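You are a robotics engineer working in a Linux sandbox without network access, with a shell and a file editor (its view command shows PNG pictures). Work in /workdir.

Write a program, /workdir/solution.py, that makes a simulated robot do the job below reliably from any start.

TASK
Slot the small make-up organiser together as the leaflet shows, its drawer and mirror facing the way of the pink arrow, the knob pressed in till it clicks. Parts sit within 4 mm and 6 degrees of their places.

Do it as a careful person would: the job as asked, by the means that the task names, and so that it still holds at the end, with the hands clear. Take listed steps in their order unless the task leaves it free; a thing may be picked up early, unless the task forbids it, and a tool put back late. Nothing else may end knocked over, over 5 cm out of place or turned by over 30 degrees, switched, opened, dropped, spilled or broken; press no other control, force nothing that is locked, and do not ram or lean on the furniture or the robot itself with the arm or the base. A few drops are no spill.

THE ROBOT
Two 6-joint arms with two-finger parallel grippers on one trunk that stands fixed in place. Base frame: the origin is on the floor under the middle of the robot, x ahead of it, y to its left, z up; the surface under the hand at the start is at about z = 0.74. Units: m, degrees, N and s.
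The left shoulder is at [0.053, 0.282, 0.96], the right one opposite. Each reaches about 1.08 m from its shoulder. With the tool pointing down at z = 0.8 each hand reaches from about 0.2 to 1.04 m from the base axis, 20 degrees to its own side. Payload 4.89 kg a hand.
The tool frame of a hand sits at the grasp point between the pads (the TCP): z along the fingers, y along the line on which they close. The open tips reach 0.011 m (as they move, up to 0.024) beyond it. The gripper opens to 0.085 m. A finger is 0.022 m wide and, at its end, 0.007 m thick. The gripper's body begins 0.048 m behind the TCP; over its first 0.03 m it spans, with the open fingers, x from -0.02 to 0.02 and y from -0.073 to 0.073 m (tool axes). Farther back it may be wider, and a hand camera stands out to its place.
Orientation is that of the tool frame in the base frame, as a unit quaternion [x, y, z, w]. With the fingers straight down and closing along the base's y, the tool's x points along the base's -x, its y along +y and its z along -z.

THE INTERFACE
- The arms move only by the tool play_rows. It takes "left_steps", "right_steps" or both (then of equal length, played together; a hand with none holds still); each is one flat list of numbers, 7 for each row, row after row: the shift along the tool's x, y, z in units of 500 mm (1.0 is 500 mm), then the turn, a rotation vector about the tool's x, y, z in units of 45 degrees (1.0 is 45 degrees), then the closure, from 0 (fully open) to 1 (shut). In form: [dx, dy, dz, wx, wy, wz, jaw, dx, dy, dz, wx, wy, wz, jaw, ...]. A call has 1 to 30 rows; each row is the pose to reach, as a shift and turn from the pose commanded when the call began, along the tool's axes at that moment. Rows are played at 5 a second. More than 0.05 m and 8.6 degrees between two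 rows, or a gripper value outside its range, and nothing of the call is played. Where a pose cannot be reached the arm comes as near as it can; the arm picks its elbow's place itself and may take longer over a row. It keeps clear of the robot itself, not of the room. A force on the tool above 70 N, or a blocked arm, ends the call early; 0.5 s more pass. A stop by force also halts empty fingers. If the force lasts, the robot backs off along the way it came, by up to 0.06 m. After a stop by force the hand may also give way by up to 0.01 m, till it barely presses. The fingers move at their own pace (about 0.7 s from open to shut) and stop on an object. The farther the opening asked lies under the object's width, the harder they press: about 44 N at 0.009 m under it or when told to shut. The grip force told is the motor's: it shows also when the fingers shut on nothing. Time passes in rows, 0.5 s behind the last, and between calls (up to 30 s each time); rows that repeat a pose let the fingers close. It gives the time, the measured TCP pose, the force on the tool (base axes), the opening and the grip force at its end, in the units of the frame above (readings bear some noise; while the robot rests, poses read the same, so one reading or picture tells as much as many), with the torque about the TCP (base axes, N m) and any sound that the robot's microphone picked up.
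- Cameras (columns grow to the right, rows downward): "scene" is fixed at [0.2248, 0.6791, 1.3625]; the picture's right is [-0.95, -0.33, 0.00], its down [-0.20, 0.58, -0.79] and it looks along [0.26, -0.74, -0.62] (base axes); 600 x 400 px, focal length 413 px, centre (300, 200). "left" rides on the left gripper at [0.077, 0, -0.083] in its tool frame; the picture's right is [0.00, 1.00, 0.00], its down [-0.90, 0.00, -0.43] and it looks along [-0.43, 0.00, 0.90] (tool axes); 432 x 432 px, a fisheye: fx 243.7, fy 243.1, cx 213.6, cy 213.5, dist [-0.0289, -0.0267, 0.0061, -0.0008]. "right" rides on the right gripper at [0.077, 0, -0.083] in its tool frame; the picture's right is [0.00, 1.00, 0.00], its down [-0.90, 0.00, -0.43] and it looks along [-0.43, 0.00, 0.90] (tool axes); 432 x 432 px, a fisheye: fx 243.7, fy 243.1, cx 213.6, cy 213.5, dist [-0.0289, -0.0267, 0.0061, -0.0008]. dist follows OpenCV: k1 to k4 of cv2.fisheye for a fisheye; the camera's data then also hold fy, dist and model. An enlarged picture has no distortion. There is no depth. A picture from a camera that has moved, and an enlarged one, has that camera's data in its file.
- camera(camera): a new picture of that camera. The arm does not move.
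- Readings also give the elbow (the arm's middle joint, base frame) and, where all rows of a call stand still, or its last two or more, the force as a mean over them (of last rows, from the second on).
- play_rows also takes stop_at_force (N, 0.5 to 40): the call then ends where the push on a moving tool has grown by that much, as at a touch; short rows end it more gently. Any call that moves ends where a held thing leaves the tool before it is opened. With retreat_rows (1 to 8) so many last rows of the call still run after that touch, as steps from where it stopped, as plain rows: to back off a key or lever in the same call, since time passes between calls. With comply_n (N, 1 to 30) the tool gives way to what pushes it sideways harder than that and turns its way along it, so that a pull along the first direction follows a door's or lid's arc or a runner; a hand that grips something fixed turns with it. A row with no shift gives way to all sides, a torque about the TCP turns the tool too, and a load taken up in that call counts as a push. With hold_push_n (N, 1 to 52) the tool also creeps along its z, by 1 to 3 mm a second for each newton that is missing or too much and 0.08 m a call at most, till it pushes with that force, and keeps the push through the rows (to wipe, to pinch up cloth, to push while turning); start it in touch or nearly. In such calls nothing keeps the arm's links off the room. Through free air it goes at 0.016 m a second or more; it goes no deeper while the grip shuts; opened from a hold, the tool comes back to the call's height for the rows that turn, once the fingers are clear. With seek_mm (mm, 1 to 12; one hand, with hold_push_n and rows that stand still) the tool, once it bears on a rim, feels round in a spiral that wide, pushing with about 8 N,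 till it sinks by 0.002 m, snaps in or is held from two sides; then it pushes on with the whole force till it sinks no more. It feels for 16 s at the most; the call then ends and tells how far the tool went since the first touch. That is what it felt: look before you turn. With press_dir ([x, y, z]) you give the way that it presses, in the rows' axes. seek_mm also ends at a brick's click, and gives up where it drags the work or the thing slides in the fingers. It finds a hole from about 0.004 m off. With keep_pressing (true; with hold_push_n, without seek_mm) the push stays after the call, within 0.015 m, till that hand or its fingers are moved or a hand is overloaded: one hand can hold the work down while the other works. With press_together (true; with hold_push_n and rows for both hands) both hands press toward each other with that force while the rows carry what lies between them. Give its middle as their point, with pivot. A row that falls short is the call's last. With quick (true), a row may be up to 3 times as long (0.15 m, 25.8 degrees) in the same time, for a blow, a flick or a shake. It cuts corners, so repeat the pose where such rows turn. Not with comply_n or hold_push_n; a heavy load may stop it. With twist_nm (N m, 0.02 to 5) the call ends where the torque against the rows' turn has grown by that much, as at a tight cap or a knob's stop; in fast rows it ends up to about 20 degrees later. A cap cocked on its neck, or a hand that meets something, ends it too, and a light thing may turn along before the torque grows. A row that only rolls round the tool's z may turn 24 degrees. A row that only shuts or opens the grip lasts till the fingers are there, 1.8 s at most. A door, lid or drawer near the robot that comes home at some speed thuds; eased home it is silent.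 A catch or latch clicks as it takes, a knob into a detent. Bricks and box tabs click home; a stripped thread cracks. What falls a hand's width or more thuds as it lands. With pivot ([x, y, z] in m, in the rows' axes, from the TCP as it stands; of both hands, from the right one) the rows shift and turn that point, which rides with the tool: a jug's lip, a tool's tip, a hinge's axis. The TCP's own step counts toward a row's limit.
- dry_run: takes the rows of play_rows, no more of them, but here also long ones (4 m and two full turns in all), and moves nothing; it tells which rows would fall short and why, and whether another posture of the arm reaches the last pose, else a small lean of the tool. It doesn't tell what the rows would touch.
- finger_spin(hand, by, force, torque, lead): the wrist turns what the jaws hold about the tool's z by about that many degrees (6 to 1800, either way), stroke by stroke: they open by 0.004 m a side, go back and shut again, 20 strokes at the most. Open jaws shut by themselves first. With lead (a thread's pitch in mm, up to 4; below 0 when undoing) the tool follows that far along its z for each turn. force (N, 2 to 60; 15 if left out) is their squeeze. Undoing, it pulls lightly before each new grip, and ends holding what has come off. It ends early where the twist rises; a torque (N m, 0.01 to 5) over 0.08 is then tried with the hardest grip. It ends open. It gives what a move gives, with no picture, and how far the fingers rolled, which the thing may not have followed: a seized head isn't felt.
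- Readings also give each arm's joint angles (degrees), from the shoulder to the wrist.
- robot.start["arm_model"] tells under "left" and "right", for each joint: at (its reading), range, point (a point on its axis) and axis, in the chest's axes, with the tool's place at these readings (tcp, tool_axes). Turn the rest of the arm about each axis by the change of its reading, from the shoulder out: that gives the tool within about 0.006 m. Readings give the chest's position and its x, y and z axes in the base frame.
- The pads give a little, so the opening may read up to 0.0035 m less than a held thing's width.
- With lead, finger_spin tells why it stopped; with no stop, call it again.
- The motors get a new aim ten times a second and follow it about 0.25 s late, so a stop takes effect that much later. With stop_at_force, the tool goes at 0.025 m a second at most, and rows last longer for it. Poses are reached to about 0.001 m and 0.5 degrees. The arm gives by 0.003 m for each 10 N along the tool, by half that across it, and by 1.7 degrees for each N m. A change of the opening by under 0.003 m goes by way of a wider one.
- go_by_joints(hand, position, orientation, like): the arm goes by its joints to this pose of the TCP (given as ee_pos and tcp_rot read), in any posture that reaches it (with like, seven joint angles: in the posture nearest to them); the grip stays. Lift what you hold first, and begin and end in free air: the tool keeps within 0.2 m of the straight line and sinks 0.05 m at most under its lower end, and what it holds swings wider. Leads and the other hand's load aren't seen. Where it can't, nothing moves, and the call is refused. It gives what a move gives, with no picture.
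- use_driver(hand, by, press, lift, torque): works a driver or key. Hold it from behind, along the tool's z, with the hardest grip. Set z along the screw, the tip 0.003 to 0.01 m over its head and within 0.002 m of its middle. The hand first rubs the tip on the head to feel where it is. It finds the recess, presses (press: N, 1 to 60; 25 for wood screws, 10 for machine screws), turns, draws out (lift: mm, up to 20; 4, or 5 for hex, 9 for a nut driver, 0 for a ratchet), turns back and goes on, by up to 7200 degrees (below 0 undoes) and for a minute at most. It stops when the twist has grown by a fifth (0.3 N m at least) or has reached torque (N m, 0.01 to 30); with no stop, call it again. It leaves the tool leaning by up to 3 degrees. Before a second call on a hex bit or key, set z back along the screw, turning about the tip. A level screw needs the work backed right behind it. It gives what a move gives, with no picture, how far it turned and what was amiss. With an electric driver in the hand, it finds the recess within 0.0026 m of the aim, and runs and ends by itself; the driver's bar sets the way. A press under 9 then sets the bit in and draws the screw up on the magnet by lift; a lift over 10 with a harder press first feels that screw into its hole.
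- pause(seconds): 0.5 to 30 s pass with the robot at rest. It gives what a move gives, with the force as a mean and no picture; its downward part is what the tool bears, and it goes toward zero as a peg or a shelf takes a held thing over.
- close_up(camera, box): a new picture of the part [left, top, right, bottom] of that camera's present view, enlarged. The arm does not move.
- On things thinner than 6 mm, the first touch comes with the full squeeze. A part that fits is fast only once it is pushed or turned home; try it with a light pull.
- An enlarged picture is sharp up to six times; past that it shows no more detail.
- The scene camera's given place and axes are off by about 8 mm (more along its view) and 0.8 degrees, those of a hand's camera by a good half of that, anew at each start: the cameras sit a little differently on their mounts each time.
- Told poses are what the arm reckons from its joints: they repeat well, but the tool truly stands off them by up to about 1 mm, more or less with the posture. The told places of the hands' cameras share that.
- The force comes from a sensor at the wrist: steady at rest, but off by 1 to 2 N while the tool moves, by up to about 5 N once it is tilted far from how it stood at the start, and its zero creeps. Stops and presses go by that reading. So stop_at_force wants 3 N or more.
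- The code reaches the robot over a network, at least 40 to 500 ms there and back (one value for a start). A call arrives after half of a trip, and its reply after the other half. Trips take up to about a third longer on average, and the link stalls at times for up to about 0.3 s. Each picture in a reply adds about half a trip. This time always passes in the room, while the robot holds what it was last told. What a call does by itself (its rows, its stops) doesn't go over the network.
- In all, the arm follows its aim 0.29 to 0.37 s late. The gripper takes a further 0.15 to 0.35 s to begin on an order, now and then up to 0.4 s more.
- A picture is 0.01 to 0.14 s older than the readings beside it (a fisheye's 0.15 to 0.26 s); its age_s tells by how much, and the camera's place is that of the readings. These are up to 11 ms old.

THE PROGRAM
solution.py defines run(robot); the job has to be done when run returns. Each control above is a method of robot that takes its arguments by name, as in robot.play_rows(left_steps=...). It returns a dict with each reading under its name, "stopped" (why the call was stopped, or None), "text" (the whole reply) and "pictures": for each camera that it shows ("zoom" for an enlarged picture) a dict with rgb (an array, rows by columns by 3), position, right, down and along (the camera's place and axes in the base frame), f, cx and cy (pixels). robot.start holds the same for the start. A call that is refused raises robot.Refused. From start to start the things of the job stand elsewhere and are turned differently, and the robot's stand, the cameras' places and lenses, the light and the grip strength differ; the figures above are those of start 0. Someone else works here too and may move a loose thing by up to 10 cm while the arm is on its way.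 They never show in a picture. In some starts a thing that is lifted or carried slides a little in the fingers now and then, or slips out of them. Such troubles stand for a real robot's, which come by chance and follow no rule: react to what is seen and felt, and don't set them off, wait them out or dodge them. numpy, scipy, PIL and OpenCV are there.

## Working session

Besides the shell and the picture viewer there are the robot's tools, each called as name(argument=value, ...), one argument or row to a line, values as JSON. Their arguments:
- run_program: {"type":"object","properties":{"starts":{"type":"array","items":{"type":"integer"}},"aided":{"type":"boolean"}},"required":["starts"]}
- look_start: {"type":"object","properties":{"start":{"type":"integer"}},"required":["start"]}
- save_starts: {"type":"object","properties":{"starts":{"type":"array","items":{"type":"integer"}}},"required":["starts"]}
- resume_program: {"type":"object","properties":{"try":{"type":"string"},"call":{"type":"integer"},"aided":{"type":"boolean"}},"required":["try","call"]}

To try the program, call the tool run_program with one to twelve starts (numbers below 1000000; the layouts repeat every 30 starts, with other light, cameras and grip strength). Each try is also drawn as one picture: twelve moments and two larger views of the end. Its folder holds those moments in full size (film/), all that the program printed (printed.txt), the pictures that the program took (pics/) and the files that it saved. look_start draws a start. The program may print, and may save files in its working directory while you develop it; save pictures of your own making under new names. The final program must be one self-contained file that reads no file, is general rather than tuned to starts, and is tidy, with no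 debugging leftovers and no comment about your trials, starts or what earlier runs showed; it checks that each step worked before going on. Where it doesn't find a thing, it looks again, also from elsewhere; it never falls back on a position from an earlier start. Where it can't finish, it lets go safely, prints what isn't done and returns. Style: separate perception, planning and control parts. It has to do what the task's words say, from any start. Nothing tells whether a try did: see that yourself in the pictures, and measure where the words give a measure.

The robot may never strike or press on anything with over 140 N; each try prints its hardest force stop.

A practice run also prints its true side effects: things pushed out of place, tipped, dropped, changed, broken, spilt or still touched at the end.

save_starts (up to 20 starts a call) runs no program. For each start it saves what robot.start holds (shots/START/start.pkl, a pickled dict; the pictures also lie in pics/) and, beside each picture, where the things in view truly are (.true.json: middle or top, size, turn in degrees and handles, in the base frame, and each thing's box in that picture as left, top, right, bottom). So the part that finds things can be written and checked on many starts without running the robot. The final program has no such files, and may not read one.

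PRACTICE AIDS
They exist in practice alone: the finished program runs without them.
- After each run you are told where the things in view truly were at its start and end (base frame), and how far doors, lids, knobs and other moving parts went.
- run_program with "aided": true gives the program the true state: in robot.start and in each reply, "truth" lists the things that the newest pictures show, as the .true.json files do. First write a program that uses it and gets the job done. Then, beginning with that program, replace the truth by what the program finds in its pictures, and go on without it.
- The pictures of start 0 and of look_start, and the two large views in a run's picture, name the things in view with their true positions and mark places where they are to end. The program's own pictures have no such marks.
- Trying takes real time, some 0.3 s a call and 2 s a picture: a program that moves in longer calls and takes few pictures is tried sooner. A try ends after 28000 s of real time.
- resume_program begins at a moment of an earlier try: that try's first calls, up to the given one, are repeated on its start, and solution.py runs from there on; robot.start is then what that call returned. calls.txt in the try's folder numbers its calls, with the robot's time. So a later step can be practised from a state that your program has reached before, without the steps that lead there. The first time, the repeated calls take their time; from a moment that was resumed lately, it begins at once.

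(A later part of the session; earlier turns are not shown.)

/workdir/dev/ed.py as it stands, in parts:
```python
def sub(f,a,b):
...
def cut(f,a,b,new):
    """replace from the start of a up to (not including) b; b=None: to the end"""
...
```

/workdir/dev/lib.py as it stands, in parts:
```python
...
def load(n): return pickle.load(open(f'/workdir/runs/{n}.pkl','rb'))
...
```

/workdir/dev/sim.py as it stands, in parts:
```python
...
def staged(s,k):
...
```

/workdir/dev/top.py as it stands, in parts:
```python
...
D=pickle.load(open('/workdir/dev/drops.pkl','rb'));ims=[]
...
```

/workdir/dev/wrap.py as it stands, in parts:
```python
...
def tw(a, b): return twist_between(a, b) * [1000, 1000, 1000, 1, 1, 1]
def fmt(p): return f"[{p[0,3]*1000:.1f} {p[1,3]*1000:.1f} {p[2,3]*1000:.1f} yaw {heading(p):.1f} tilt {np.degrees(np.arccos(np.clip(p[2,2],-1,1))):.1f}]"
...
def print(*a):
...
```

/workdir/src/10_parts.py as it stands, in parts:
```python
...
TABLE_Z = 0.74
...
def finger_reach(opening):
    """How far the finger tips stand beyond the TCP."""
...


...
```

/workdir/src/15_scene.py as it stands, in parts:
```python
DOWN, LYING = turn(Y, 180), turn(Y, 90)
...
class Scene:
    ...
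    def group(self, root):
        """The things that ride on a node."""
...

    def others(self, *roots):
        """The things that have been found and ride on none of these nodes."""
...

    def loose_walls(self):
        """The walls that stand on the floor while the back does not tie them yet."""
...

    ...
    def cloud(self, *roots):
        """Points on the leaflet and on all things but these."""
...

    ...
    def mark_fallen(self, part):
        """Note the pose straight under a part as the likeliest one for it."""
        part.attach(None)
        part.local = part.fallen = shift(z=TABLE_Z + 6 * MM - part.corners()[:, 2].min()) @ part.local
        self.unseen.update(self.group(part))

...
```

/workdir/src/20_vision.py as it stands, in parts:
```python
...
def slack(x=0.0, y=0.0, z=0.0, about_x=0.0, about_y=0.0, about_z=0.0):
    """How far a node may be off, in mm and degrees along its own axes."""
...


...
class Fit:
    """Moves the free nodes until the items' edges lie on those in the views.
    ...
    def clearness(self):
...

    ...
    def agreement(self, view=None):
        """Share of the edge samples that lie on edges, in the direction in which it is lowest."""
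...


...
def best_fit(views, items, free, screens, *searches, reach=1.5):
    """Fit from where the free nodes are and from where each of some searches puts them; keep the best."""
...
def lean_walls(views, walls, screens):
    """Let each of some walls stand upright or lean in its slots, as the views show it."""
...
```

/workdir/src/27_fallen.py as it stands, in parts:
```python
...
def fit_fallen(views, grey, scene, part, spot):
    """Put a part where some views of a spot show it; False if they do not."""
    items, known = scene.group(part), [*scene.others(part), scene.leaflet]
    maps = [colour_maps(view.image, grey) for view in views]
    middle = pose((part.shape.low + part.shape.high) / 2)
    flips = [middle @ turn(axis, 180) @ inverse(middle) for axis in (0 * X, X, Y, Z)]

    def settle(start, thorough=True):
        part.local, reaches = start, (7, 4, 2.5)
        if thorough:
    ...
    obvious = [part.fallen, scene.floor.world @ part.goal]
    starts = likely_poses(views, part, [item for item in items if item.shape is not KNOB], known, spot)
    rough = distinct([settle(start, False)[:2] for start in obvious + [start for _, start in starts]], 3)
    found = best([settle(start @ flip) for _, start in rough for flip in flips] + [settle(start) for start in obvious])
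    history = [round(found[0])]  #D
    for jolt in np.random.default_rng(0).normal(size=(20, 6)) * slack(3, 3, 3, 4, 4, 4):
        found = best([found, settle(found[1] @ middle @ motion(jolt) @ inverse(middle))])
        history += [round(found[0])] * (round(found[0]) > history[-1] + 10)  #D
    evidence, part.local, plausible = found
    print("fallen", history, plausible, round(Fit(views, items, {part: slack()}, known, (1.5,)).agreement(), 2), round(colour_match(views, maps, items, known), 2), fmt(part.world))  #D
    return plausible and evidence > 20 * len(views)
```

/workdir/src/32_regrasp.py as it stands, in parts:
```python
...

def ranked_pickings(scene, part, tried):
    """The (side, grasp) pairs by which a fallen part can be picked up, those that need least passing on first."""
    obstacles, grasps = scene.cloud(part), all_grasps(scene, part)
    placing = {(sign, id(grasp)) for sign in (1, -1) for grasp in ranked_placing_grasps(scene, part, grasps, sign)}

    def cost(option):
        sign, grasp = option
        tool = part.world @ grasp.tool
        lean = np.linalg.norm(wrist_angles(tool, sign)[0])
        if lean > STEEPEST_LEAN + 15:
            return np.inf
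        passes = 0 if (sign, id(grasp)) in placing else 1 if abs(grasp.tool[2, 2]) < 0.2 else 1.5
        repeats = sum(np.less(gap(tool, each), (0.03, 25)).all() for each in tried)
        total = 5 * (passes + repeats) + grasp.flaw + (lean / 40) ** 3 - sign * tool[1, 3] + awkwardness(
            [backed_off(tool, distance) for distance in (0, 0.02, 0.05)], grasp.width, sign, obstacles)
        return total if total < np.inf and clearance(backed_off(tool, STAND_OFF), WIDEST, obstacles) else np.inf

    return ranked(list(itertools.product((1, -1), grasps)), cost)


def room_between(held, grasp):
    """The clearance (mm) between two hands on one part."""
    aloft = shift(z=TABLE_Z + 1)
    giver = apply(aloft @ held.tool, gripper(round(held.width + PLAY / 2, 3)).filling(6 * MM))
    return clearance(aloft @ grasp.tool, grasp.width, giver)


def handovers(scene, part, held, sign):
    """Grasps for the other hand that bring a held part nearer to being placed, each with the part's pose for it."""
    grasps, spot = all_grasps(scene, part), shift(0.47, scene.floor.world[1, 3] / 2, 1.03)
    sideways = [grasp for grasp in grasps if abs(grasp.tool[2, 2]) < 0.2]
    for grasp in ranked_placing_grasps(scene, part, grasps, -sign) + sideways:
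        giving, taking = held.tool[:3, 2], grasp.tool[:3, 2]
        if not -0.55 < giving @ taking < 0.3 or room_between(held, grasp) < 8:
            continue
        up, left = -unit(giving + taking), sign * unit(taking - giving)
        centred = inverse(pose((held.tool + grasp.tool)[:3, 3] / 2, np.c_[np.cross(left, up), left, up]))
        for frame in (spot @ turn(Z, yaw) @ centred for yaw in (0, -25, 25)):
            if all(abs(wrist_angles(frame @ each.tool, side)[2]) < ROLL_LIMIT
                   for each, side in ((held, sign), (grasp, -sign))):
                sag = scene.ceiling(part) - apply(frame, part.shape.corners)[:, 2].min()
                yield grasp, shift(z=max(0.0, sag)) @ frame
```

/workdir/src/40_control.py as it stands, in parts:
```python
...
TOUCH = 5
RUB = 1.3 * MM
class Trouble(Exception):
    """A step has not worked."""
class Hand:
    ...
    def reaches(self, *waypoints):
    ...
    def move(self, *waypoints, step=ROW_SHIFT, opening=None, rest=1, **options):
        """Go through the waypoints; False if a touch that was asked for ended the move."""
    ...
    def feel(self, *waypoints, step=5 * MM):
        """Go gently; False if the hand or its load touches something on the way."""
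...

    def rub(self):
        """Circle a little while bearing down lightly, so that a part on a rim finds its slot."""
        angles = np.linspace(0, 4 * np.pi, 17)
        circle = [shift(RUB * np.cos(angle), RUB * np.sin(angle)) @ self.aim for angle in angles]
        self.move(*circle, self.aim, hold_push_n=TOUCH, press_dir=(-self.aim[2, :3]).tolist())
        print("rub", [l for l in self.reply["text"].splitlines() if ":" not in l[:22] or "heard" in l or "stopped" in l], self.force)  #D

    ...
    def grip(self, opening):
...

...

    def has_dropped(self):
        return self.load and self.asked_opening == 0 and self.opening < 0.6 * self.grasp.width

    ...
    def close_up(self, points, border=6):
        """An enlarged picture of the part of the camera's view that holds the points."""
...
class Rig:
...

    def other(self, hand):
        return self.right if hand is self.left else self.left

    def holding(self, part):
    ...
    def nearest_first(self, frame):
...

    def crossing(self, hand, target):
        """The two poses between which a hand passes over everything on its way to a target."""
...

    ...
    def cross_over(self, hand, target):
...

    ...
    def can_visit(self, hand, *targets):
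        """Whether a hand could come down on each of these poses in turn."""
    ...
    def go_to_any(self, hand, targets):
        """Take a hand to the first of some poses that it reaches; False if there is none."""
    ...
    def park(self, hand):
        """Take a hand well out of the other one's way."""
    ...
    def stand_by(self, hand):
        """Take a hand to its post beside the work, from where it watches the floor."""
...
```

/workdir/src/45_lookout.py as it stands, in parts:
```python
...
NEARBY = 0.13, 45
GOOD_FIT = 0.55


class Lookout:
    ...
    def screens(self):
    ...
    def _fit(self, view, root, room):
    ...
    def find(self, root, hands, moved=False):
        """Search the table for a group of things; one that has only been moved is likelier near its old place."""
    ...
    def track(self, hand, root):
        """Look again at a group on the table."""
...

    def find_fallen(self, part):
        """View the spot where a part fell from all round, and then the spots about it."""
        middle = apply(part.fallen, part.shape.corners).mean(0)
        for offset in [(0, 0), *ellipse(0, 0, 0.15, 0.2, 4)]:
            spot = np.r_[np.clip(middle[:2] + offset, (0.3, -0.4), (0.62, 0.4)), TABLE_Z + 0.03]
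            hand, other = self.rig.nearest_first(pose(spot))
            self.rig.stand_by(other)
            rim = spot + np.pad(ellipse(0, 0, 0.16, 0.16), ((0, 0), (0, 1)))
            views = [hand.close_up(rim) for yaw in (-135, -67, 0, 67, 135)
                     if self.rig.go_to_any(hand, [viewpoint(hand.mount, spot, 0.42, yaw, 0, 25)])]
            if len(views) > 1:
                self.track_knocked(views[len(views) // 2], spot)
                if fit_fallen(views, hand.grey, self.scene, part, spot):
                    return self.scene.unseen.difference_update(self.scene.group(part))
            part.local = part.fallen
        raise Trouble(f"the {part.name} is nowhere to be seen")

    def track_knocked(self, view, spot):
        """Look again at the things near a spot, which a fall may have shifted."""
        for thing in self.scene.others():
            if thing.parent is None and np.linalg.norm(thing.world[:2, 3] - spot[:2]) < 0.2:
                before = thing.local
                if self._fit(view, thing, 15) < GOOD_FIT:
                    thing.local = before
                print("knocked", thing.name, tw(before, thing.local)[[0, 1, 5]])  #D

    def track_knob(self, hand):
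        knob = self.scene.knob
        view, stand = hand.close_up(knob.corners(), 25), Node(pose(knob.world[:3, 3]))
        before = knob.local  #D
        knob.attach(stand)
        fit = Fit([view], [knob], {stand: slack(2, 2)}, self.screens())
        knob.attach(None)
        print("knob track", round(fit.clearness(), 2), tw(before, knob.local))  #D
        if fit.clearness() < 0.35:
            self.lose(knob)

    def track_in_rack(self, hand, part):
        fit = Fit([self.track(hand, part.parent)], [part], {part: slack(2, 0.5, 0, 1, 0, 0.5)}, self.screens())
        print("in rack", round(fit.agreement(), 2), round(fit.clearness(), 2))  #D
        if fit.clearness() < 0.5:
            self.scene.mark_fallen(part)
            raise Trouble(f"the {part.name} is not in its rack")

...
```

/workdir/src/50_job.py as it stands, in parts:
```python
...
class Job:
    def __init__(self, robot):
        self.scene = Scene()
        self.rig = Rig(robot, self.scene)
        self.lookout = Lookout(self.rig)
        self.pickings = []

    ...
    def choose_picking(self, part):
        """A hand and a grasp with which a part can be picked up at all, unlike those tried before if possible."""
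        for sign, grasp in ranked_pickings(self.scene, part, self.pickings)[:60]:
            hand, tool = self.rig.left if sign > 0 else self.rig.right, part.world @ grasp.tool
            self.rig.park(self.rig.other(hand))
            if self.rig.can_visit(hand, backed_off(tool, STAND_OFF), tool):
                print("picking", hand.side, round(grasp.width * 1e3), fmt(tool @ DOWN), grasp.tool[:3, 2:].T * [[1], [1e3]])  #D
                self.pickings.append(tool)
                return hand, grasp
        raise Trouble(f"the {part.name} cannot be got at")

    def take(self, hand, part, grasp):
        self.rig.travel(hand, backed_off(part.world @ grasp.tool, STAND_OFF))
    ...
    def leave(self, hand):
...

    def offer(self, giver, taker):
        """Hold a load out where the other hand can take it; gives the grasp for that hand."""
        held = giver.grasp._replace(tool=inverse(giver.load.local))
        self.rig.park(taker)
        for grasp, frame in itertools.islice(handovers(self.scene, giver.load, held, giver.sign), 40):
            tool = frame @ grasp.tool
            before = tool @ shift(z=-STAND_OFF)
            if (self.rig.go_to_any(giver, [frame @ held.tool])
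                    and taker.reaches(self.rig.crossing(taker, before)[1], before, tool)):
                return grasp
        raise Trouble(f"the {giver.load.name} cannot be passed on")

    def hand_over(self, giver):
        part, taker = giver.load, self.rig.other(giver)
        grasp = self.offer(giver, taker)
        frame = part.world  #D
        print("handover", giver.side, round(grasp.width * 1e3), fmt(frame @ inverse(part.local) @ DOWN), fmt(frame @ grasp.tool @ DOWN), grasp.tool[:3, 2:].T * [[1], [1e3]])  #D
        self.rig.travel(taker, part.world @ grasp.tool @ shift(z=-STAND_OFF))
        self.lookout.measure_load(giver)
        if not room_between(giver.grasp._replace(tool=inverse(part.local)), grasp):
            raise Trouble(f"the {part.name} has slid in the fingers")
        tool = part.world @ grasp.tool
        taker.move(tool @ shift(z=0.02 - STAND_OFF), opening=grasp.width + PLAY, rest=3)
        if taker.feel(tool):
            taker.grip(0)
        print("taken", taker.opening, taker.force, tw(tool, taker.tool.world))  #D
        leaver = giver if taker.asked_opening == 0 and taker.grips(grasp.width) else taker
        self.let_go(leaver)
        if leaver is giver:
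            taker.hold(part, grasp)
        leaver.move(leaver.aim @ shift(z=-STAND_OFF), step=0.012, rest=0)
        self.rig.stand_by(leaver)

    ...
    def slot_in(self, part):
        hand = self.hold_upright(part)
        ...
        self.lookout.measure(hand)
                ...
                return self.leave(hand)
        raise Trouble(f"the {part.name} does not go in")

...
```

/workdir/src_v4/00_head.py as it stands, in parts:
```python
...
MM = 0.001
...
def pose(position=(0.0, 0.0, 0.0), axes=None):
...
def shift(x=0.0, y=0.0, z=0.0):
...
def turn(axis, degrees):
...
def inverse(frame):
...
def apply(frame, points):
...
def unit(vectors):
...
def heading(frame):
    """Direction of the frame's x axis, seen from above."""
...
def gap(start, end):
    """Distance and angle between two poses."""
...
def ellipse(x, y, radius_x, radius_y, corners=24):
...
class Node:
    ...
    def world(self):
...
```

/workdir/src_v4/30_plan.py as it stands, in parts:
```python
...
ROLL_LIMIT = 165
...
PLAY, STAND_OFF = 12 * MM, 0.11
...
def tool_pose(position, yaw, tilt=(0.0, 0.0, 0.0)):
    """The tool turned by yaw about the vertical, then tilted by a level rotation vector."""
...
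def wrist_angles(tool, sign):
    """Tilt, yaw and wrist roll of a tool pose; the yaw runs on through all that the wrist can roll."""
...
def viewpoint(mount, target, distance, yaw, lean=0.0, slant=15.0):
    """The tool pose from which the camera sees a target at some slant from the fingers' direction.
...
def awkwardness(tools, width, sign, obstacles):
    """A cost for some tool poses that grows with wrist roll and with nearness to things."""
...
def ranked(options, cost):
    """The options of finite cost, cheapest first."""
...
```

```bash
cd /workdir && cat build.py dev/ed.py dev/ev.sh dev/e10.py; ls dev; cat dev/m1.py dev/mcases.py
```

```text
#!/usr/bin/env python3
"""build.py final | build.py dev MAIN.py [RUN:CALL ...]"""
import sys,glob,re
src=''.join(open(f).read() for f in sorted(glob.glob('/workdir/src/*.py')))
if sys.argv[1]=='final':
    out=''.join(l for l in src.splitlines(True) if not l.rstrip().endswith('#D'))
else:
    res=None
    if len(sys.argv)>3: res=[(int(a.split(':')[1]),open('/workdir/runs/%s/state%s.pkl'%tuple(a.split(':')),'rb').read()) for a in sys.argv[3:]]
    out=src+open('/workdir/dev/wrap.py').read()+f'RESUME={res!r}\n'+open(sys.argv[2]).read()
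compile(out,'solution.py','exec')
open('/workdir/solution.py','w').write(out);print(len(out.splitlines()),'lines')
def sub(f,a,b):
    f='/workdir/src/'+f+'.py';s=open(f).read(); assert s.count(a)==1,(f,s.count(a),a); open(f,'w').write(s.replace(a,b))
def cut(f,a,b,new):
    """replace from the start of a up to (not including) b; b=None: to the end"""
    f='/workdir/src/'+f+'.py';s=open(f).read(); assert s.count(a)==1,(f,s.count(a),a); i=s.index(a); j=len(s) if b is None else s.index(b,i+1); open(f,'w').write(s[:i]+new+s[j:])
#!/bin/bash
# ev.sh RUNPREFIX : notable events
for d in /workdir/runs/$1*; do echo "# $(basename $d)"; grep -E '^[0-9]+ (  !|Trying|== end|== DROP|Traceback|  REFUSED|Not done|Gave)|^[<A-Za-z].*(Error|Trouble)' $d/log.txt | cut -c1-${2:-170}; done
def main(robot, job):
    sc,L,R=job.scene,job.lookout,job.rig
    try:
        if not RESUME: job.assemble()
        for part in sc.parts:
            if part.rides_on(sc.floor): continue
            checkpoint(job,'next: '+part.name);job.attempt(job.add,part)
    except Trouble as t: print('Gave up:',t)
    job.withdraw();checkpoint(job,'end')
    for h in R.hands: h.close_up(sc.corners(sc.floor))
_slot,_press,_todo=Job.slot_in,Job.press_in,{}
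def maybe_drop(job,part):
    sc,R=job.scene,job.rig
    if not _todo:
        rng=np.random.default_rng(int(sc.racks[0].world[0,3]*1e6)+SEED);_todo.update(drops=list(rng.choice(POOL,NDROPS,replace=False)),rng=rng);print('drops',_todo['drops'])
    k=sc.parts.index(part)
    if k in _todo['drops']:
        _todo['drops'].remove(k);hand=R.holding(part)
        up,over=R.crossing(hand,job.over_goal(part,part.entry+HOVER))
        path=row_poses(up,over,hand.sign,.02);hand.move(up,path[int(_todo['rng'].uniform(0,1)*len(path))],rest=0)
        hand.grip(hand.opening+.01);print('== DROPPED',part.name);hand.grip(0)
def slot_in(job,part): maybe_drop(job,part);return _slot(job,part)
def press_in(job,part): maybe_drop(job,part);return _press(job,part)
Job.slot_in,Job.press_in=slot_in,press_in
SEED=1;NDROPS=2;POOL=list(range(13))
_let=Job.let_go
def let_go(job,hand,parent=None,play=10*MM):
    part=hand.load
    if part in job.scene.walls and parent is job.scene.floor:
        a=_todo['rng'].choice([-4.3,4.3]);base=part.world@shift(y=-np.sign(a)*.0025)
        hand.move(base@turn(X,a)@inverse(base)@hand.aim,rest=2);print('== LEANED',part.name,a,hand.force)
    return _let(job,hand,parent,play)
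Job.let_go=let_go
SEED=2;NDROPS=2
_shut=Job.shut_drawer
def shut(job):
    if 'pulled' not in _todo:
        _todo['pulled']=1;sc=job.scene;hand,_=job.choose_push();g=beside_knob(7,KNOB_WIDTH)[1];t=sc.knob.world@g.tool
        job.rig.travel(hand,shift(z=.11)@t);hand.move(opening=.027,rest=3);hand.feel(t);hand.grip(0);d=_todo['rng'].uniform(.002,.012)
        hand.move(pose(sc.knob.world[:3,2]*d)@hand.aim,step=.003);job.let_go(hand);job.leave(hand);print('== PULLED',d)
    return _shut(job)
Job.shut_drawer=shut
base0.py
c1.py
c2.py
c3.py
cases.py
cov.py
cov.sh
downs.py
drops.pkl
drops.py
dump.py
e1.py
e10.py
e2.py
e3.py
e4.py
e5.py
e6.py
e7.py
e8.py
e9.py
ed.py
ev.sh
f1.py
f1.sh
f2.py
f3.py
f4.py
fallen_gt.pkl
fc.py
g1.py
g2.py
g3.py
geo.py
grab.py
h1.py
j6.py
k1.py
k2.py
lay.py
lf.py
lf2.py
lib.py
m1.py
m2.py
m3.py
mcases.py
mont.py
p.py
replay.py
s0.py
s1.py
sim.py
t1.py
t2.py
t3.py
t4.py
t5.py
t6.py
t7.py
t8.py
top.py
v1.py
v2.py
v3.py
v4.py
wrap.py
xc.py
"""m1.py GLOB... : run the present fit_over_floor on dumped cases"""
exec(open('/workdir/dev/lib.py').read())
import builtins
def mcase(f):
    c=pickle.load(open(f,'rb'));sc=Scene();by={t.name:t for t in sc.things}
    for n,(l,o) in c['hands'].items(): by[n]=Node(l,None,gripper(round(o,3)),name=n)
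    by['hold']=Node(c['hold'][0],by[c['hold'][1]]);sc.unseen=set()
    for n,(l,p,u) in c['things'].items():
        by[n].local,by[n].parent=l,by.get(p)
        if u: sc.unseen.add(by[n])
    views=[View(l,Node(w)) for l,w in c['views']];views[2].camera=views[1].camera
    return c,sc,by,views,sc.others()+[by[n] for n in c['hands']]
if sys.argv[0].endswith('m1.py'):
    ims=[]
    for g in sys.argv[1:]:
        for f in sorted(glob.glob(f'/workdir/mc/{g}.pkl'),key=lambda f:(f.rsplit('_',1)[0],int(f.rsplit('_',1)[1][:-4]))):
            c,sc,by,views,scr=mcase(f);print=lambda *a:builtins.print(*a[1:2],end=' ');t=time.time()
            a=fit_over_floor(*views,sc,by['hold'],scr);print=builtins.print
            print(f[12:-4],sc.group(by['hold'])[-1].name,'old %.2f new %.2f'%(c['old'],a),tw(c['floor'],sc.floor.local)[[0,1,2,5]],[round(tw(w.goal,w.local)[3]) for w in sc.walls if w.parent is sc.floor],'%.0fs'%(time.time()-t),flush=True)
            if len(ims)<8: ims+=[overlay(v,sc.group(sc.floor),scr) for v in views[:2]]
    mont(ims,4)
"""mcases.py RUN... : dump the inputs of every fit_over_floor of a recorded run to mc/RUN_call.pkl"""
import sys,os
a=sys.argv[1:];sys.argv=sys.argv[:1];__name__='x'
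exec(open('/workdir/dev/replay.py').read())
os.makedirs('/workdir/mc',exist_ok=True)
for run in a:
    G.clear();exec(open(f'/workdir/runs/{run}/solution.py').read(),G);G['print']=lambda *a,**k:None
    old=G['fit_over_floor']
    def hook(own,side,detail,scene,hold,screens,old=old,run=run):
        hands=[s for s in screens if 'hand' in s.name and s.name!='handle']
        c=dict(things={t.name:(t.local,t.parent and (t.parent.name or 'hold'),t in scene.unseen) for t in scene.things},hold=(hold.local,hold.parent.name),
               hands={h.name:(h.local,(h.shape.slabs[0].high[0]*-2)) for h in hands},views=[(v.lens,v.camera.world) for v in (own,side,detail)])
        c['old']=old(own,side,detail,scene,hold,screens);c['floor']=scene.floor.local;c['held']=hold.local
        pickle.dump(c,open(f'/workdir/mc/{run}_{G["REC"].n}.pkl','wb'));return c['old']
    G['fit_over_floor']=hook
    try: G['run'](Replay(run,1e9))
    except Stop: pass
    print(run,G['REC'].n)
```

```bash
cd /workdir && cp -r src src_v5 && cat > /tmp/ed1.py <<'EOF'
exec(open('/workdir/dev/ed.py').read())
# 1: panel slid along its groove
sub('45_lookout','''        fit = Fit([self.track(hand, part.parent)], [part], {part: slack(2, 0.5, 0, 1, 0, 0.5)}, self.screens())
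        print("in rack", round(fit.agreement(), 2), round(fit.clearness(), 2))  #D
''','''        views, screens = [self.track(hand, part.parent)], self.screens()
        before = part.local  #D
        along_groove = functools.partial(sweep, views, [part], part, slack(60), screens)
        fit = best_fit(views, [part], {part: slack(2, 0.5, 0, 1, 0, 0.5)}, screens, along_groove)
        print("in rack", round(fit.agreement(), 2), round(fit.clearness(), 2), tw(before, part.local)[0])  #D
''')
# 4: weak finds as a last resort, leaning walls
cut('45_lookout','    def find_fallen(self, part):','    def track_knob(self, hand):','''    def find_fallen(self, part):
        """View the spot where a part fell from all round, and the spots about it until the part shows clearly."""
        middle, finds = apply(part.fallen, part.shape.corners).mean(0), [(0, part.fallen)]
        for offset in [(0, 0), *ellipse(0, 0, 0.15, 0.2, 4)]:
            spot = np.r_[np.clip(middle[:2] + offset, (0.3, -0.4), (0.62, 0.4)), TABLE_Z + 0.03]
            hand, other = self.rig.nearest_first(pose(spot))
            self.rig.stand_by(other)
            rim = spot + np.pad(ellipse(0, 0, 0.16, 0.16), ((0, 0), (0, 1)))
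            views = [hand.close_up(rim) for yaw in (-135, -67, 0, 67, 135)
                     if self.rig.go_to_any(hand, [viewpoint(hand.mount, spot, 0.42, yaw, 0, 25)])]
            if len(views) > 1:
                self.track_knocked(views, spot)
                finds.append(fit_fallen(views, hand.grey, self.scene, part, spot))
            if finds[-1][0] > CLEAR_FIND:
                break
        evidence, found = max(finds, key=lambda find: find[0])
        if evidence < CLEAR_FIND / 2:
            raise Trouble(f"the {part.name} is nowhere to be seen")
        part.local = found
        self.scene.unseen.difference_update(self.scene.group(part))

    def track_knocked(self, views, spot):
        """Look again at the things near a spot, which a fall may have shifted."""
        for thing in self.scene.others():
            if thing.parent is None and np.linalg.norm(thing.world[:2, 3] - spot[:2]) < 0.2:
                before = thing.local
                if self._fit(views[len(views) // 2], thing, 15) < GOOD_FIT:
                    thing.local = before
                if thing is self.scene.floor:
                    lean_walls(views, self.scene.loose_walls(), self.screens())
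                print("knocked", thing.name, tw(before, thing.local)[[0, 1, 5]])  #D

''')
sub('45_lookout','GOOD_FIT = 0.55\n','GOOD_FIT = 0.55\nCLEAR_FIND = 20\n')
sub('27_fallen','"""Put a part where some views of a spot show it; False if they do not."""','"""The pose in which some views of a spot show a part best, after the evidence for it in each view."""')
sub('27_fallen','''    evidence, part.local, plausible = found
''','''    evidence, found, plausible = found
    part.local = found  #D
''')
sub('27_fallen','''    return plausible and evidence > 20 * len(views)''','''    part.local = part.fallen
    return plausible * evidence / len(views), found''')
# 2: handover
sub('32_regrasp','''            if all(abs(wrist_angles(frame @ each.tool, side)[2]) < ROLL_LIMIT
                   for each, side in ((held, sign), (grasp, -sign))):''','''            stops = (held.tool, sign), (grasp.tool, -sign), (grasp.tool @ shift(z=-STAND_OFF), -sign)
            if all(abs(wrist_angles(frame @ tool, side)[2]) < ROLL_LIMIT for tool, side in stops):''')
sub('32_regrasp','''def ranked_pickings(scene, part, tried):''','''def repeats(tool, tried):
    """How often a tool pose, or one much like it, has been tried."""
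    return sum(np.less(gap(tool, each), (0.03, 20)).all() for each in tried)


def ranked_pickings(scene, part, tried):''')
sub('32_regrasp','''        repeats = sum(np.less(gap(tool, each), (0.03, 25)).all() for each in tried)
        total = 5 * (passes + repeats) + grasp.flaw''','''        total = 5 * (passes + repeats(tool, tried)) + grasp.flaw''')
sub('50_job','self.pickings = []','self.tried = collections.defaultdict(list)')
sub('50_job','ranked_pickings(self.scene, part, self.pickings)','ranked_pickings(self.scene, part, self.tried[part])')
sub('50_job','self.pickings.append(tool)','self.tried[part].append(tool)')
cut('50_job','    def offer(self, giver, taker):','    def hand_over(self, giver):','''    def offer(self, giver, taker):
        """Hold a load out where the other hand can take it; gives the grasp for that hand."""
        held, tried = giver.true_grasp(), self.tried[giver.load]
        self.rig.park(taker)
        options = itertools.islice(handovers(self.scene, giver.load, held, giver.sign), 40)
        for grasp, frame in sorted(options, key=lambda option: repeats(option[1] @ option[0].tool, tried)):
            tool = frame @ grasp.tool
            before = tool @ shift(z=-STAND_OFF)
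            if (self.rig.go_to_any(giver, [frame @ held.tool])
                    and taker.reaches(self.rig.crossing(taker, before)[1], before, tool)):
                tried.append(tool)
                return grasp
        raise Trouble(f"the {giver.load.name} cannot be passed on")

''')
sub('50_job','room_between(giver.grasp._replace(tool=inverse(part.local)), grasp)','room_between(giver.true_grasp(), grasp)')
sub('40_control','''    def has_dropped(self):''','''    def true_grasp(self):
        """The grasp as it is now that the load may have slid."""
        return self.grasp._replace(tool=inverse(self.load.local))

    def has_dropped(self):''')
sub('50_job','''        raise Trouble(f"the {part.name} does not go in")''','''        hand.grasp = hand.true_grasp()
        raise Trouble(f"the {part.name} does not go in")''')
EOF
python3 /tmp/ed1.py && cat dev/cov.py dev/cov.sh dev/f4.py; cat dev/replay.py | head -60; sed -n 1,400p src/00_head.py | grep -n "^def \|^class \|    def "
```

```text
exec(open('/workdir/dev/sim.py').read())
D=pickle.load(open('/workdir/dev/drops.pkl','rb'));_ag=all_grasps;_c={}
def all_grasps(sc,p):
    if p.shape not in _c: _c[p.shape]=_ag(sc,p)
    return _c[p.shape]
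for n in map(int,args):
    s,k,P=D[n];sc,part=staged(s,k);part.local=P;all_grasps(sc,part);t=time.time();R=list(itertools.islice(ranked_pickings(sc,part),40))
    if not R: print(n,part.name,'NONE',fmt(P),'%.0fs'%(time.time()-t),flush=True);continue
    sg,g=R[0];T=P@g.tool
    print(n,part.name,len(R),'w%.0f f%.1f lean %.0f'%(g.width*1e3,g.flaw,np.linalg.norm(wrist_angles(T,sg)[0])),'clear',clearance(T,g.width,sc.cloud(part)),'%.0fs'%(time.time()-t),flush=True)
cd /workdir; export OMP_NUM_THREADS=1; A=();B=();i=0; for n in "$@"; do if ((i++%2)); then A+=($n); else B+=($n); fi; done
python3 dev/cov.py ${A[@]} > /tmp/c.txt 2>&1 & python3 dev/cov.py ${B[@]} > /tmp/d.txt 2>&1; wait; cat /tmp/c.txt /tmp/d.txt | sort -n > /tmp/cov.txt
import sys;args=sys.argv[1:];sys.argv=['x']
exec(open('/workdir/dev/fc.py').read())
for key in args:
    c,sc,part,views=case(key);part.fallen=c.get('fallen',shift(z=.006)@part.local);t=time.time();print(key,end=' ')
    for thing in sc.others():
        if thing.parent is None and np.linalg.norm(thing.world[:2,3]-c['spot'][:2])<.2:
            b=thing.local;a=fit_on_table(views[len(views)//2],sc.group(thing),thing,sc.others(),15);print(thing.name[:6],round(a,2),tw(b,thing.local)[[0,1,5]].round(1),end=';')
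            if a<.55: thing.local=b
    print()
    r=fit_fallen(views,c['grey'],sc,part,c['spot']);print('   ',r,'%.0fs'%(time.time()-t),flush=True)
"""replay.py RUN [cur] : re-run a recorded try offline; keeps all Fits in FITS (use exec from other scripts)"""
import pickle,sys,cv2,numpy as np,os
def records(run):
    f=open(f'/workdir/runs/{run}/rec.pkl','rb');out=[]
    while True:
        try: out.append(pickle.load(f))
        except Exception: return out
PICS={}
def index(run):
    import glob
    for f in glob.glob(f'/workdir/runs/{run}/pics/*.png'): PICS[int(cv2.imread(f).sum())]=f
def unpack(r):
    r=dict(r)
    if r.get('pictures'): r['pictures']={k:{**p,'rgb':cv2.imread(PICS[p['rgb']])[...,::-1].copy() if p['rgb'] in PICS else print('no pic') or np.zeros((432,432,3),np.uint8)} for k,p in r['pictures'].items()}
    return r
class Stop(BaseException): pass
class Replay:
    replay=1
    class Refused(Exception): pass
    def __init__(s,run,upto): index(run);s.run=run;s.recs=records(run);s.start=unpack(s.recs[0][2]);s.i=0;s.upto=upto
    def __getattr__(s,name):
        def call(**kw):
            s.i+=1
            if s.i>=len(s.recs) or G['REC'].n>s.upto: raise Stop
            n,k,r=s.recs[s.i]
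            if n!=name: print('DIVERGED at',G['REC'].n,n,name);raise Stop
            if 'refused' in r: raise s.Refused(r['refused'])
            return unpack(r)
        return call
G={};SHOTS=[]
def overlay(view,items,screens=(),s=1,gain=None):
    rgb=view.lens['rgb'];gain=gain or 220/max(60,np.percentile(rgb,98))
    im=np.clip(rgb[...,::-1]*gain,0,255).astype(np.uint8);im=cv2.resize(im,None,fx=s,fy=s,interpolation=cv2.INTER_CUBIC)
    for k,it in enumerate(items):
        p,d=view.visible_edges(it,[*items,*screens])
        for u in view.pixels(G['apply'](it.world,p)):
            cv2.circle(im,tuple(int(round(x)) for x in ((u+.5)*s-.5)*16),8,[(0,0,255),(0,255,0),(255,255,0)][k%3],-1,cv2.LINE_AA,4)
    return im
def mont(ims,cols,out='/workdir/pics/m.png'):
    ims=[cv2.resize(i,ims[0].shape[1::-1]) if i.shape!=ims[0].shape else i for i in ims]
    while len(ims)%cols: ims.append(ims[0]*0)
    cv2.imwrite(out,np.vstack([np.hstack(ims[i:i+cols]) for i in range(0,len(ims),cols)]))
def replay(run,upto=1e9,cur=False,show=(),s=1,quiet=True):
    exec(open('/workdir/solution.py' if cur else f'/workdir/runs/{run}/solution.py').read(),G)
    G['print']=lambda *a,**k:print(G['REC'].n,*a,**k) if not quiet or G['REC'].n in show else None
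    F=G['Fit'];init=F.__init__;shots={}
    def hook(self,*a,**k):
        init(self,*a,**k);n=G['REC'].n
        if n in show:
            its=self.items if "only" in sys.argv else [i for i in dict.fromkeys(self.screens) if "hand" not in i.name and "rack" not in i.name]
            shots[n]=[overlay(v,its,self.screens,s) for v in self.views] if n not in shots or "first" not in sys.argv else shots[n]
            for im in shots[n]: cv2.putText(im,f'{run} {n}',(4,14),0,.45,(0,255,255))
    F.__init__=hook
    try: G['run'](Replay(run,upto))
    except Stop: pass
    return [im for n in shots for im in shots[n]]
if __name__=='__main__':
    a=[x for x in sys.argv[1:] if ':' in x];ims=[];s=2 if 'big' in sys.argv else 1
    for x in a:
        run,show=x.split(':');show=[int(k) for k in show.split(',')]
26:def pose(position=(0.0, 0.0, 0.0), axes=None):
34:def shift(x=0.0, y=0.0, z=0.0):
38:def turn(axis, degrees):
42:def inverse(frame):
46:def apply(frame, points):
50:def unit(vectors):
54:def heading(frame):
59:def wrapped(degrees):
63:def motion(twist):
68:def twist_between(start, end):
74:def gap(start, end):
80:def box_corners(low, high):
84:def cross2(a, b):
88:def anticlockwise(polygon):
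93:def rectangle(x0, y0, x1, y1):
97:def ellipse(x, y, radius_x, radius_y, corners=24):
102:def mirrored(half):
107:class Slab:
110:    def __init__(self, outline, thickness, frame, holes=(), marks=()):
120:    def covers(self, flat):
127:    def contains(self, points):
133:    def blocks(self, points, ends):
152:    def edges(self, spacing):
156:        def add(start, end, first, second):
178:    def filling(self, spacing):
188:def block(low, high):
194:class Shape:
197:    def __init__(self, slabs, spacing=3 * MM):
203:    def blocks(self, points, ends):
209:    def contour(self, eye):
219:    def filling(self, spacing):
223:class Turned:
226:    def __init__(self, profile):
232:    def rings(self, count):
236:    def meets(self, points, ways, distances):
241:    def blocks(self, points, ends):
246:    def contour(self, eye):
263:    def filling(self, spacing):
267:class Node:
270:    def __init__(self, local, parent=None, shape=None, colour=None, name=""):
275:    def world(self):
278:    def rides_on(self, other):
281:    def attach(self, parent):
286:    def corners(self):
289:    def points(self, spacing=3 * MM):
```

```bash
cd /workdir && sed -i 's/ranked_pickings(sc,part),40/ranked_pickings(sc,part,[]),40/' dev/cov.py && wc -l /tmp/cov.txt; grep NONE /tmp/cov.txt; cat dev/drops.py; time bash dev/cov.sh $(seq 0 119); grep NONE /tmp/cov.txt; wc -l /tmp/cov.txt
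```

```text
120 /tmp/cov.txt
6 first pocket front NONE [399.4 7.7 752.5 yaw -178.1 tilt 90.0] 1s
16 first divider NONE [560.1 59.6 774.7 yaw -93.9 tilt 84.8] 2s
18 first pocket front NONE [431.0 -151.4 742.5 yaw 162.9 tilt 90.0] 1s
19 second pocket front NONE [312.7 -67.4 754.8 yaw -134.3 tilt 91.5] 2s
28 first divider NONE [527.2 -41.1 765.4 yaw -5.7 tilt 84.6] 2s
30 first pocket front NONE [461.4 71.2 752.5 yaw -2.6 tilt 90.0] 1s
36 first tall wall NONE [521.0 137.0 743.8 yaw 90.2 tilt 85.4] 3s
39 second low side NONE [399.6 101.0 757.4 yaw -3.0 tilt 45.2] 4s
44 back NONE [492.7 3.6 747.0 yaw -96.6 tilt 75.4] 3s
53 second divider NONE [444.4 -85.0 773.9 yaw 71.5 tilt 85.0] 3s
65 second divider NONE [517.9 -112.4 747.6 yaw -50.0 tilt 77.7] 2s
66 first pocket front NONE [378.8 37.8 752.5 yaw -91.2 tilt 90.0] 1s
78 first pocket front NONE [548.5 -182.6 742.5 yaw -65.4 tilt 90.0] 1s
79 second pocket front NONE [301.8 -121.9 747.7 yaw -82.4 tilt 87.9] 1s
102 first pocket front NONE [420.5 64.2 752.5 yaw -174.3 tilt 90.0] 1s
104 back NONE [560.1 53.6 765.5 yaw -88.8 tilt 90.0] 3s
116 back NONE [475.4 8.4 746.0 yaw -93.9 tilt 73.7] 4s
119 mirror NONE [375.5 -63.6 808.4 yaw -63.9 tilt 62.2] 2s
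_slot,_press,_todo=Job.slot_in,Job.press_in,{}
def maybe_drop(job,part):
    sc,R=job.scene,job.rig
    if not _todo:
        rng=np.random.default_rng(int(sc.racks[0].world[0,3]*1e6)+SEED);_todo.update(drops=list(rng.choice(POOL,NDROPS,replace=False)),rng=rng);print('drops',_todo['drops'])
    k=sc.parts.index(part)
    if k in _todo['drops']:
        _todo['drops'].remove(k);hand=R.holding(part)
        up,over=R.crossing(hand,job.over_goal(part,part.entry+HOVER))
        path=row_poses(up,over,hand.sign,.02);hand.move(up,path[int(_todo['rng'].uniform(0,1)*len(path))],rest=0)
        hand.grip(hand.opening+.01);print('== DROPPED',part.name);hand.grip(0)
def slot_in(job,part): maybe_drop(job,part);return _slot(job,part)
def press_in(job,part): maybe_drop(job,part);return _press(job,part)
Job.slot_in,Job.press_in=slot_in,press_in
6 first pocket front NONE [399.4 7.7 752.5 yaw -178.1 tilt 90.0] 1s
16 first divider NONE [560.1 59.6 774.7 yaw -93.9 tilt 84.8] 2s
18 first pocket front NONE [431.0 -151.4 742.5 yaw 162.9 tilt 90.0] 1s
19 second pocket front NONE [312.7 -67.4 754.8 yaw -134.3 tilt 91.5] 1s
28 first divider NONE [527.2 -41.1 765.4 yaw -5.7 tilt 84.6] 2s
30 first pocket front NONE [461.4 71.2 752.5 yaw -2.6 tilt 90.0] 1s
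36 first tall wall NONE [521.0 137.0 743.8 yaw 90.2 tilt 85.4] 2s
39 second low side NONE [399.6 101.0 757.4 yaw -3.0 tilt 45.2] 3s
44 back NONE [492.7 3.6 747.0 yaw -96.6 tilt 75.4] 2s
53 second divider NONE [444.4 -85.0 773.9 yaw 71.5 tilt 85.0] 2s
65 second divider NONE [517.9 -112.4 747.6 yaw -50.0 tilt 77.7] 1s
66 first pocket front NONE [378.8 37.8 752.5 yaw -91.2 tilt 90.0] 1s
78 first pocket front NONE [548.5 -182.6 742.5 yaw -65.4 tilt 90.0] 1s
79 second pocket front NONE [301.8 -121.9 747.7 yaw -82.4 tilt 87.9] 1s
102 first pocket front NONE [420.5 64.2 752.5 yaw -174.3 tilt 90.0] 1s
104 back NONE [560.1 53.6 765.5 yaw -88.8 tilt 90.0] 2s
116 back NONE [475.4 8.4 746.0 yaw -93.9 tilt 73.7] 2s
119 mirror NONE [375.5 -63.6 808.4 yaw -63.9 tilt 62.2] 1s
120 /tmp/cov.txt
real	5m41.492s
user	10m16.025s
sys	0m0.451s
```

```bash
cd /workdir && cat dev/top.py
```

```text
exec(open('/workdir/dev/sim.py').read())
D=pickle.load(open('/workdir/dev/drops.pkl','rb'));ims=[]
def top(sc,part,extra=None,label=''):
    c=part.corners().mean(0);im=np.zeros((300,300,3),np.uint8)
    A=[(t.points(2*MM),(60,60,255) if t.rides_on(part) else (200,200,200) if t.colour!='wood' else (60,160,200)) for t in sc.things]+([(extra,(0,255,0))] if extra is not None else [])
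    P=np.vstack([np.c_[p,np.tile(col,(len(p),1))] for p,col in A])
    for p in P[np.argsort(P[:,2])]:
        cv2.circle(im,(int(150-(p[1]-c[1])*900),int(150-(p[0]-c[0])*900)),1,(p[3:]*min(1,.35+(p[2]-.74)*7)).tolist(),-1)
    cv2.putText(im,label,(4,14),0,.5,(0,255,255));return im
if 'top' in args:
  for n in map(int,args[1:]):
    s,k,P=D[n];sc,part=staged(s,k);part.local=P;ims.append(top(sc,part,None,str(n)))
  mont(ims,6)
```

```bash
cd /workdir && OMP_NUM_THREADS=1 python3 dev/top.py top $(grep NONE /tmp/cov.txt | cut -d' ' -f1)
```

```text
(no output)
```

View /workdir/pics/m.png

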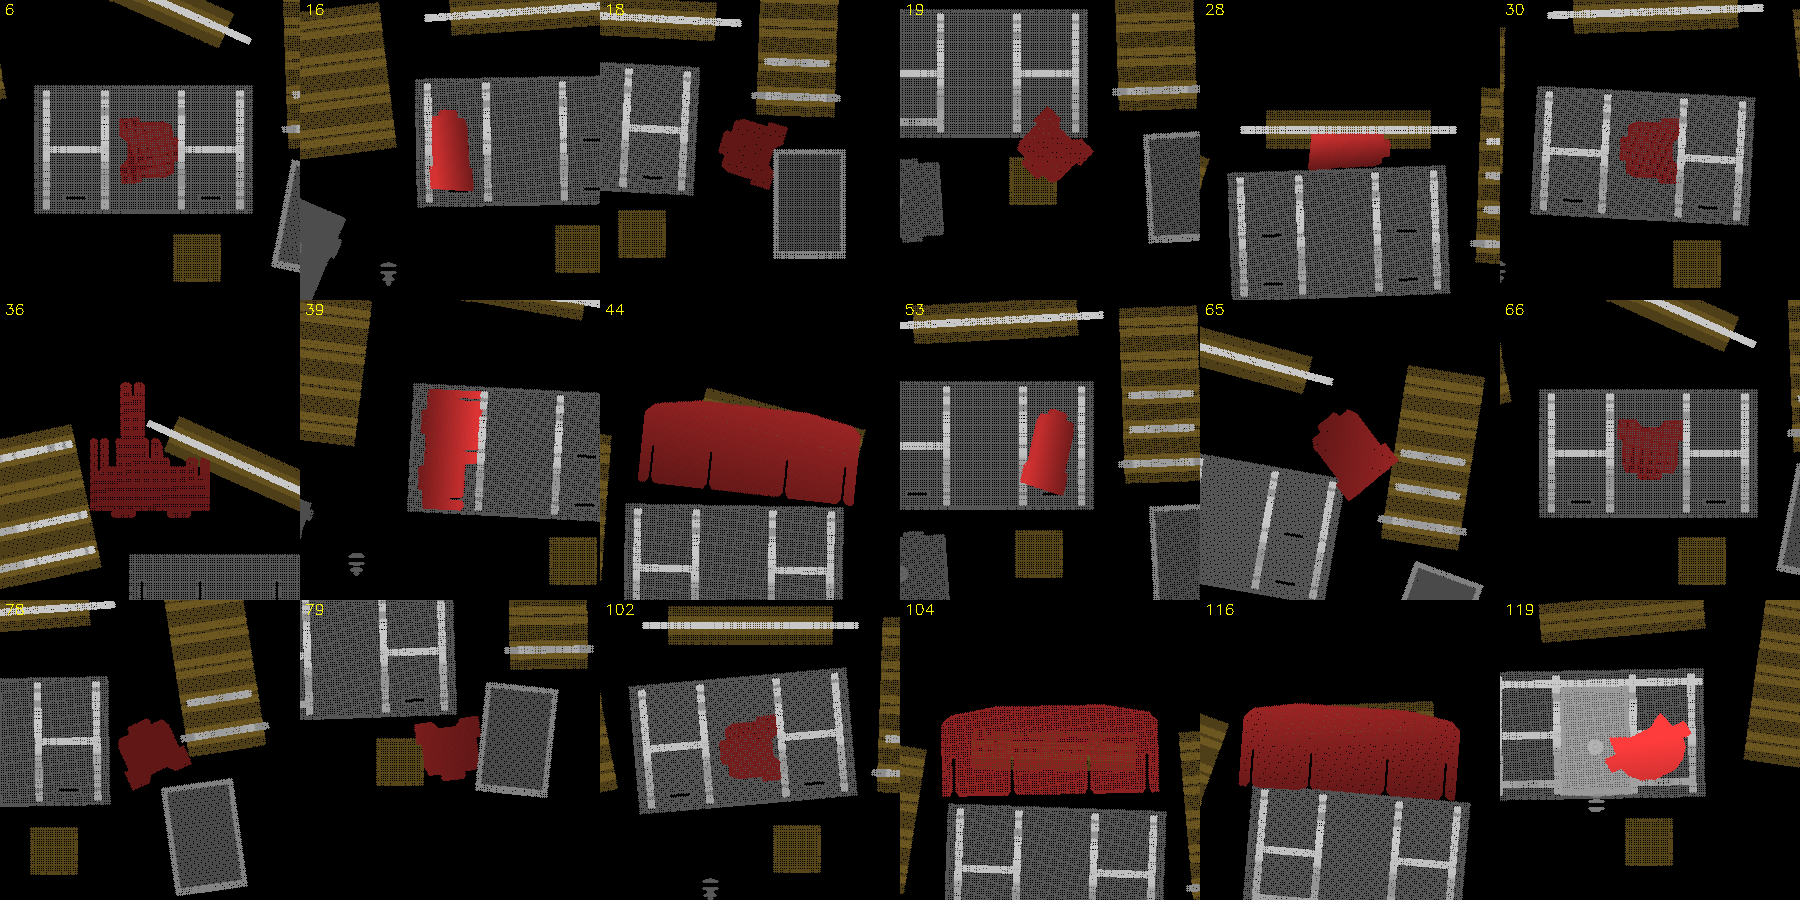

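```bash
cd /workdir && cat > /tmp/ed2.py <<'EOF'
exec(open('/workdir/dev/ed.py').read())
sub('32_regrasp','''def room_between(held, grasp):''','''def ranked_ways_out(scene, part):
    """Level shifts that take a fallen part away from other things, those first after which it can be picked up."""
    points, obstacles = np.vstack([item.points(6 * MM) for item in scene.group(part)]), scene.cloud(part)
    standing = KDTree(obstacles[obstacles[:, 2] > points[:, 2].min() + 2 * MM])

    def crowding(way):
        rooms = np.array([standing.query(points + share * way)[0] for share in np.linspace(0, 1, 7)])
        clashes = np.mean(rooms < 2 * MM, axis=1)
        return 30 * (clashes.max() - clashes[0]) + np.exp(-rooms[-1] / 0.03).mean() + 3 * np.linalg.norm(way)

    def cost(way):
        before, part.local = part.local, pose(way) @ part.local
        freed, part.local = bool(ranked_pickings(scene, part, [])), before
        return crowding(way) - freed

    ways = [apply(turn(Z, heading(scene.floor.world) + angle), length * X)
            for angle in range(0, 360, 30) for length in (0.02, 0.04, 0.07)]
    return ranked(ranked(ways, crowding)[:10], cost)


def drags(scene, part, tried):
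    """Sides and pairs of tool poses between which shut finger tips could draw a fallen part into the open."""
    points, obstacles = np.vstack([item.points() for item in scene.group(part)]), scene.cloud(part)

    def cost(option):
        sign, start, end = option
        return np.inf if repeats(end, tried) else awkwardness([start, end], 0, sign, obstacles) - sign * end[1, 3]

    for way in ranked_ways_out(scene, part):
        for ahead in (0.01, 0.02, -0.01):
            misses = np.linalg.norm((points - points.mean(0) - ahead * unit(way))[:, :2], axis=1)
            top = max(points[misses < misses.min() + 3 * MM], key=lambda point: point[2]) + finger_reach(0) * Z
            starts = [tool_pose(top, heading(scene.floor.world) + yaw) for yaw in range(0, 360, 30)]
            yield from ranked([(sign, start, pose(way) @ start) for sign in (1, -1) for start in starts], cost)[:3]


def room_between(held, grasp):''')
sub('40_control','''    def rub(self):
        """Circle a little while bearing down lightly, so that a part on a rim finds its slot."""
        angles = np.linspace(0, 4 * np.pi, 17)
        circle = [shift(RUB * np.cos(angle), RUB * np.sin(angle)) @ self.aim for angle in angles]
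        self.move(*circle, self.aim, hold_push_n=TOUCH, press_dir=(-self.aim[2, :3]).tolist())
''','''    def stroke(self, *waypoints):
        """Go slowly while bearing down lightly."""
        self.move(*waypoints, step=4 * MM, hold_push_n=TOUCH, press_dir=(-self.aim[2, :3]).tolist())

    def rub(self):
        """Circle a little, so that a part on a rim finds its slot."""
        angles = np.linspace(0, 4 * np.pi, 17)
        self.stroke(*[shift(RUB * np.cos(angle), RUB * np.sin(angle)) @ self.aim for angle in angles], self.aim)
''')
sub('40_control','''    def other(self, hand):
        return self.right if hand is self.left else self.left
''','''    def on_side(self, sign):
        return self.left if sign > 0 else self.right

    def other(self, hand):
        return self.on_side(-hand.sign)
''')
sub('50_job','hand, tool = self.rig.left if sign > 0 else self.rig.right, part.world @ grasp.tool','hand, tool = self.rig.on_side(sign), part.world @ grasp.tool')
sub('50_job','''        raise Trouble(f"the {part.name} cannot be got at")

    def take(''','''        self.draw_out(part)
        raise Trouble(f"the {part.name} could not be got at")

    def draw_out(self, part):
        """Slide a fallen part towards the open under the tips of shut fingers."""
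        for sign, start, end in drags(self.scene, part, self.tried[part]):
            hand = self.rig.on_side(sign)
            self.rig.park(self.rig.other(hand))
            if self.rig.can_visit(hand, start, end):
                self.tried[part].append(end)
                self.rig.cross_over(hand, start)
                hand.grip(0)
                hand.feel(shift(z=-3 * MM) @ start)
                print("drag", hand.side, fmt(start @ DOWN), "->", fmt(end @ DOWN), "touch", tw(start, hand.tool.world)[2])  #D
                if gap(hand.aim, start)[0] < 15 * MM:
                    hand.stroke(end @ inverse(start) @ hand.aim)
                    part.local = end @ inverse(start) @ part.local
                self.scene.mark_fallen(part)
                return self.leave(hand)

    def take(''')
EOF
python3 /tmp/ed2.py && cat > dev/dr.py <<'EOF'
exec(open('/workdir/dev/top.py').read())
for n in map(int,args):
    s,k,P=D[n];sc,part=staged(s,k);part.local=P;t=time.time();o=next(drags(sc,part,[]),None)
    if o is None: print(n,part.name,'NO DRAG',flush=True);continue
    sg,a,b=o;part.local=b@inverse(a)@part.local;f0=len(ranked_pickings(sc,part,[]));part.local=shift(z=.001)@part.local;settle(sc,part)
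    print(n,part.name,sg,((b-a)[:2,3]*1e3).round(),'freed',f0,len(ranked_pickings(sc,part,[])),'%.0fs'%(time.time()-t),flush=True)
EOF
export OMP_NUM_THREADS=1; (python3 dev/dr.py 6 18 28 36 44 65 78 102 116 > /tmp/c.txt 2>&1 & python3 dev/dr.py 16 19 30 39 53 66 79 104 119 > /tmp/d.txt 2>&1; wait; cat /tmp/c.txt /tmp/d.txt | sort -n)
```

```text
6 first pocket front NO DRAG
16 first divider 1 [-17. -10.] freed 14 3 26s
18 first pocket front 1 [-9. 18.] freed 6 6 19s
19 second pocket front -1 [-35. -61.] freed 35 13 16s
28 first divider NO DRAG
30 first pocket front NO DRAG
36 first tall wall -1 [-20.   0.] freed 3 4 29s
39 second low side -1 [-34.  22.] freed 119 26 50s
44 back 1 [ 0. 20.] freed 0 0 28s
53 second divider NO DRAG
65 second divider -1 [20. -3.] freed 2 0 19s
66 first pocket front NO DRAG
78 first pocket front -1 [17. 10.] freed 0 0 12s
79 second pocket front -1 [-70.  -2.] freed 14 27 14s
102 first pocket front NO DRAG
104 back -1 [  9. -18.] freed 0 0 27s
116 back -1 [  8. -18.] freed 0 0 26s
119 mirror -1 [-70.  -1.] freed 23 0 27s
```

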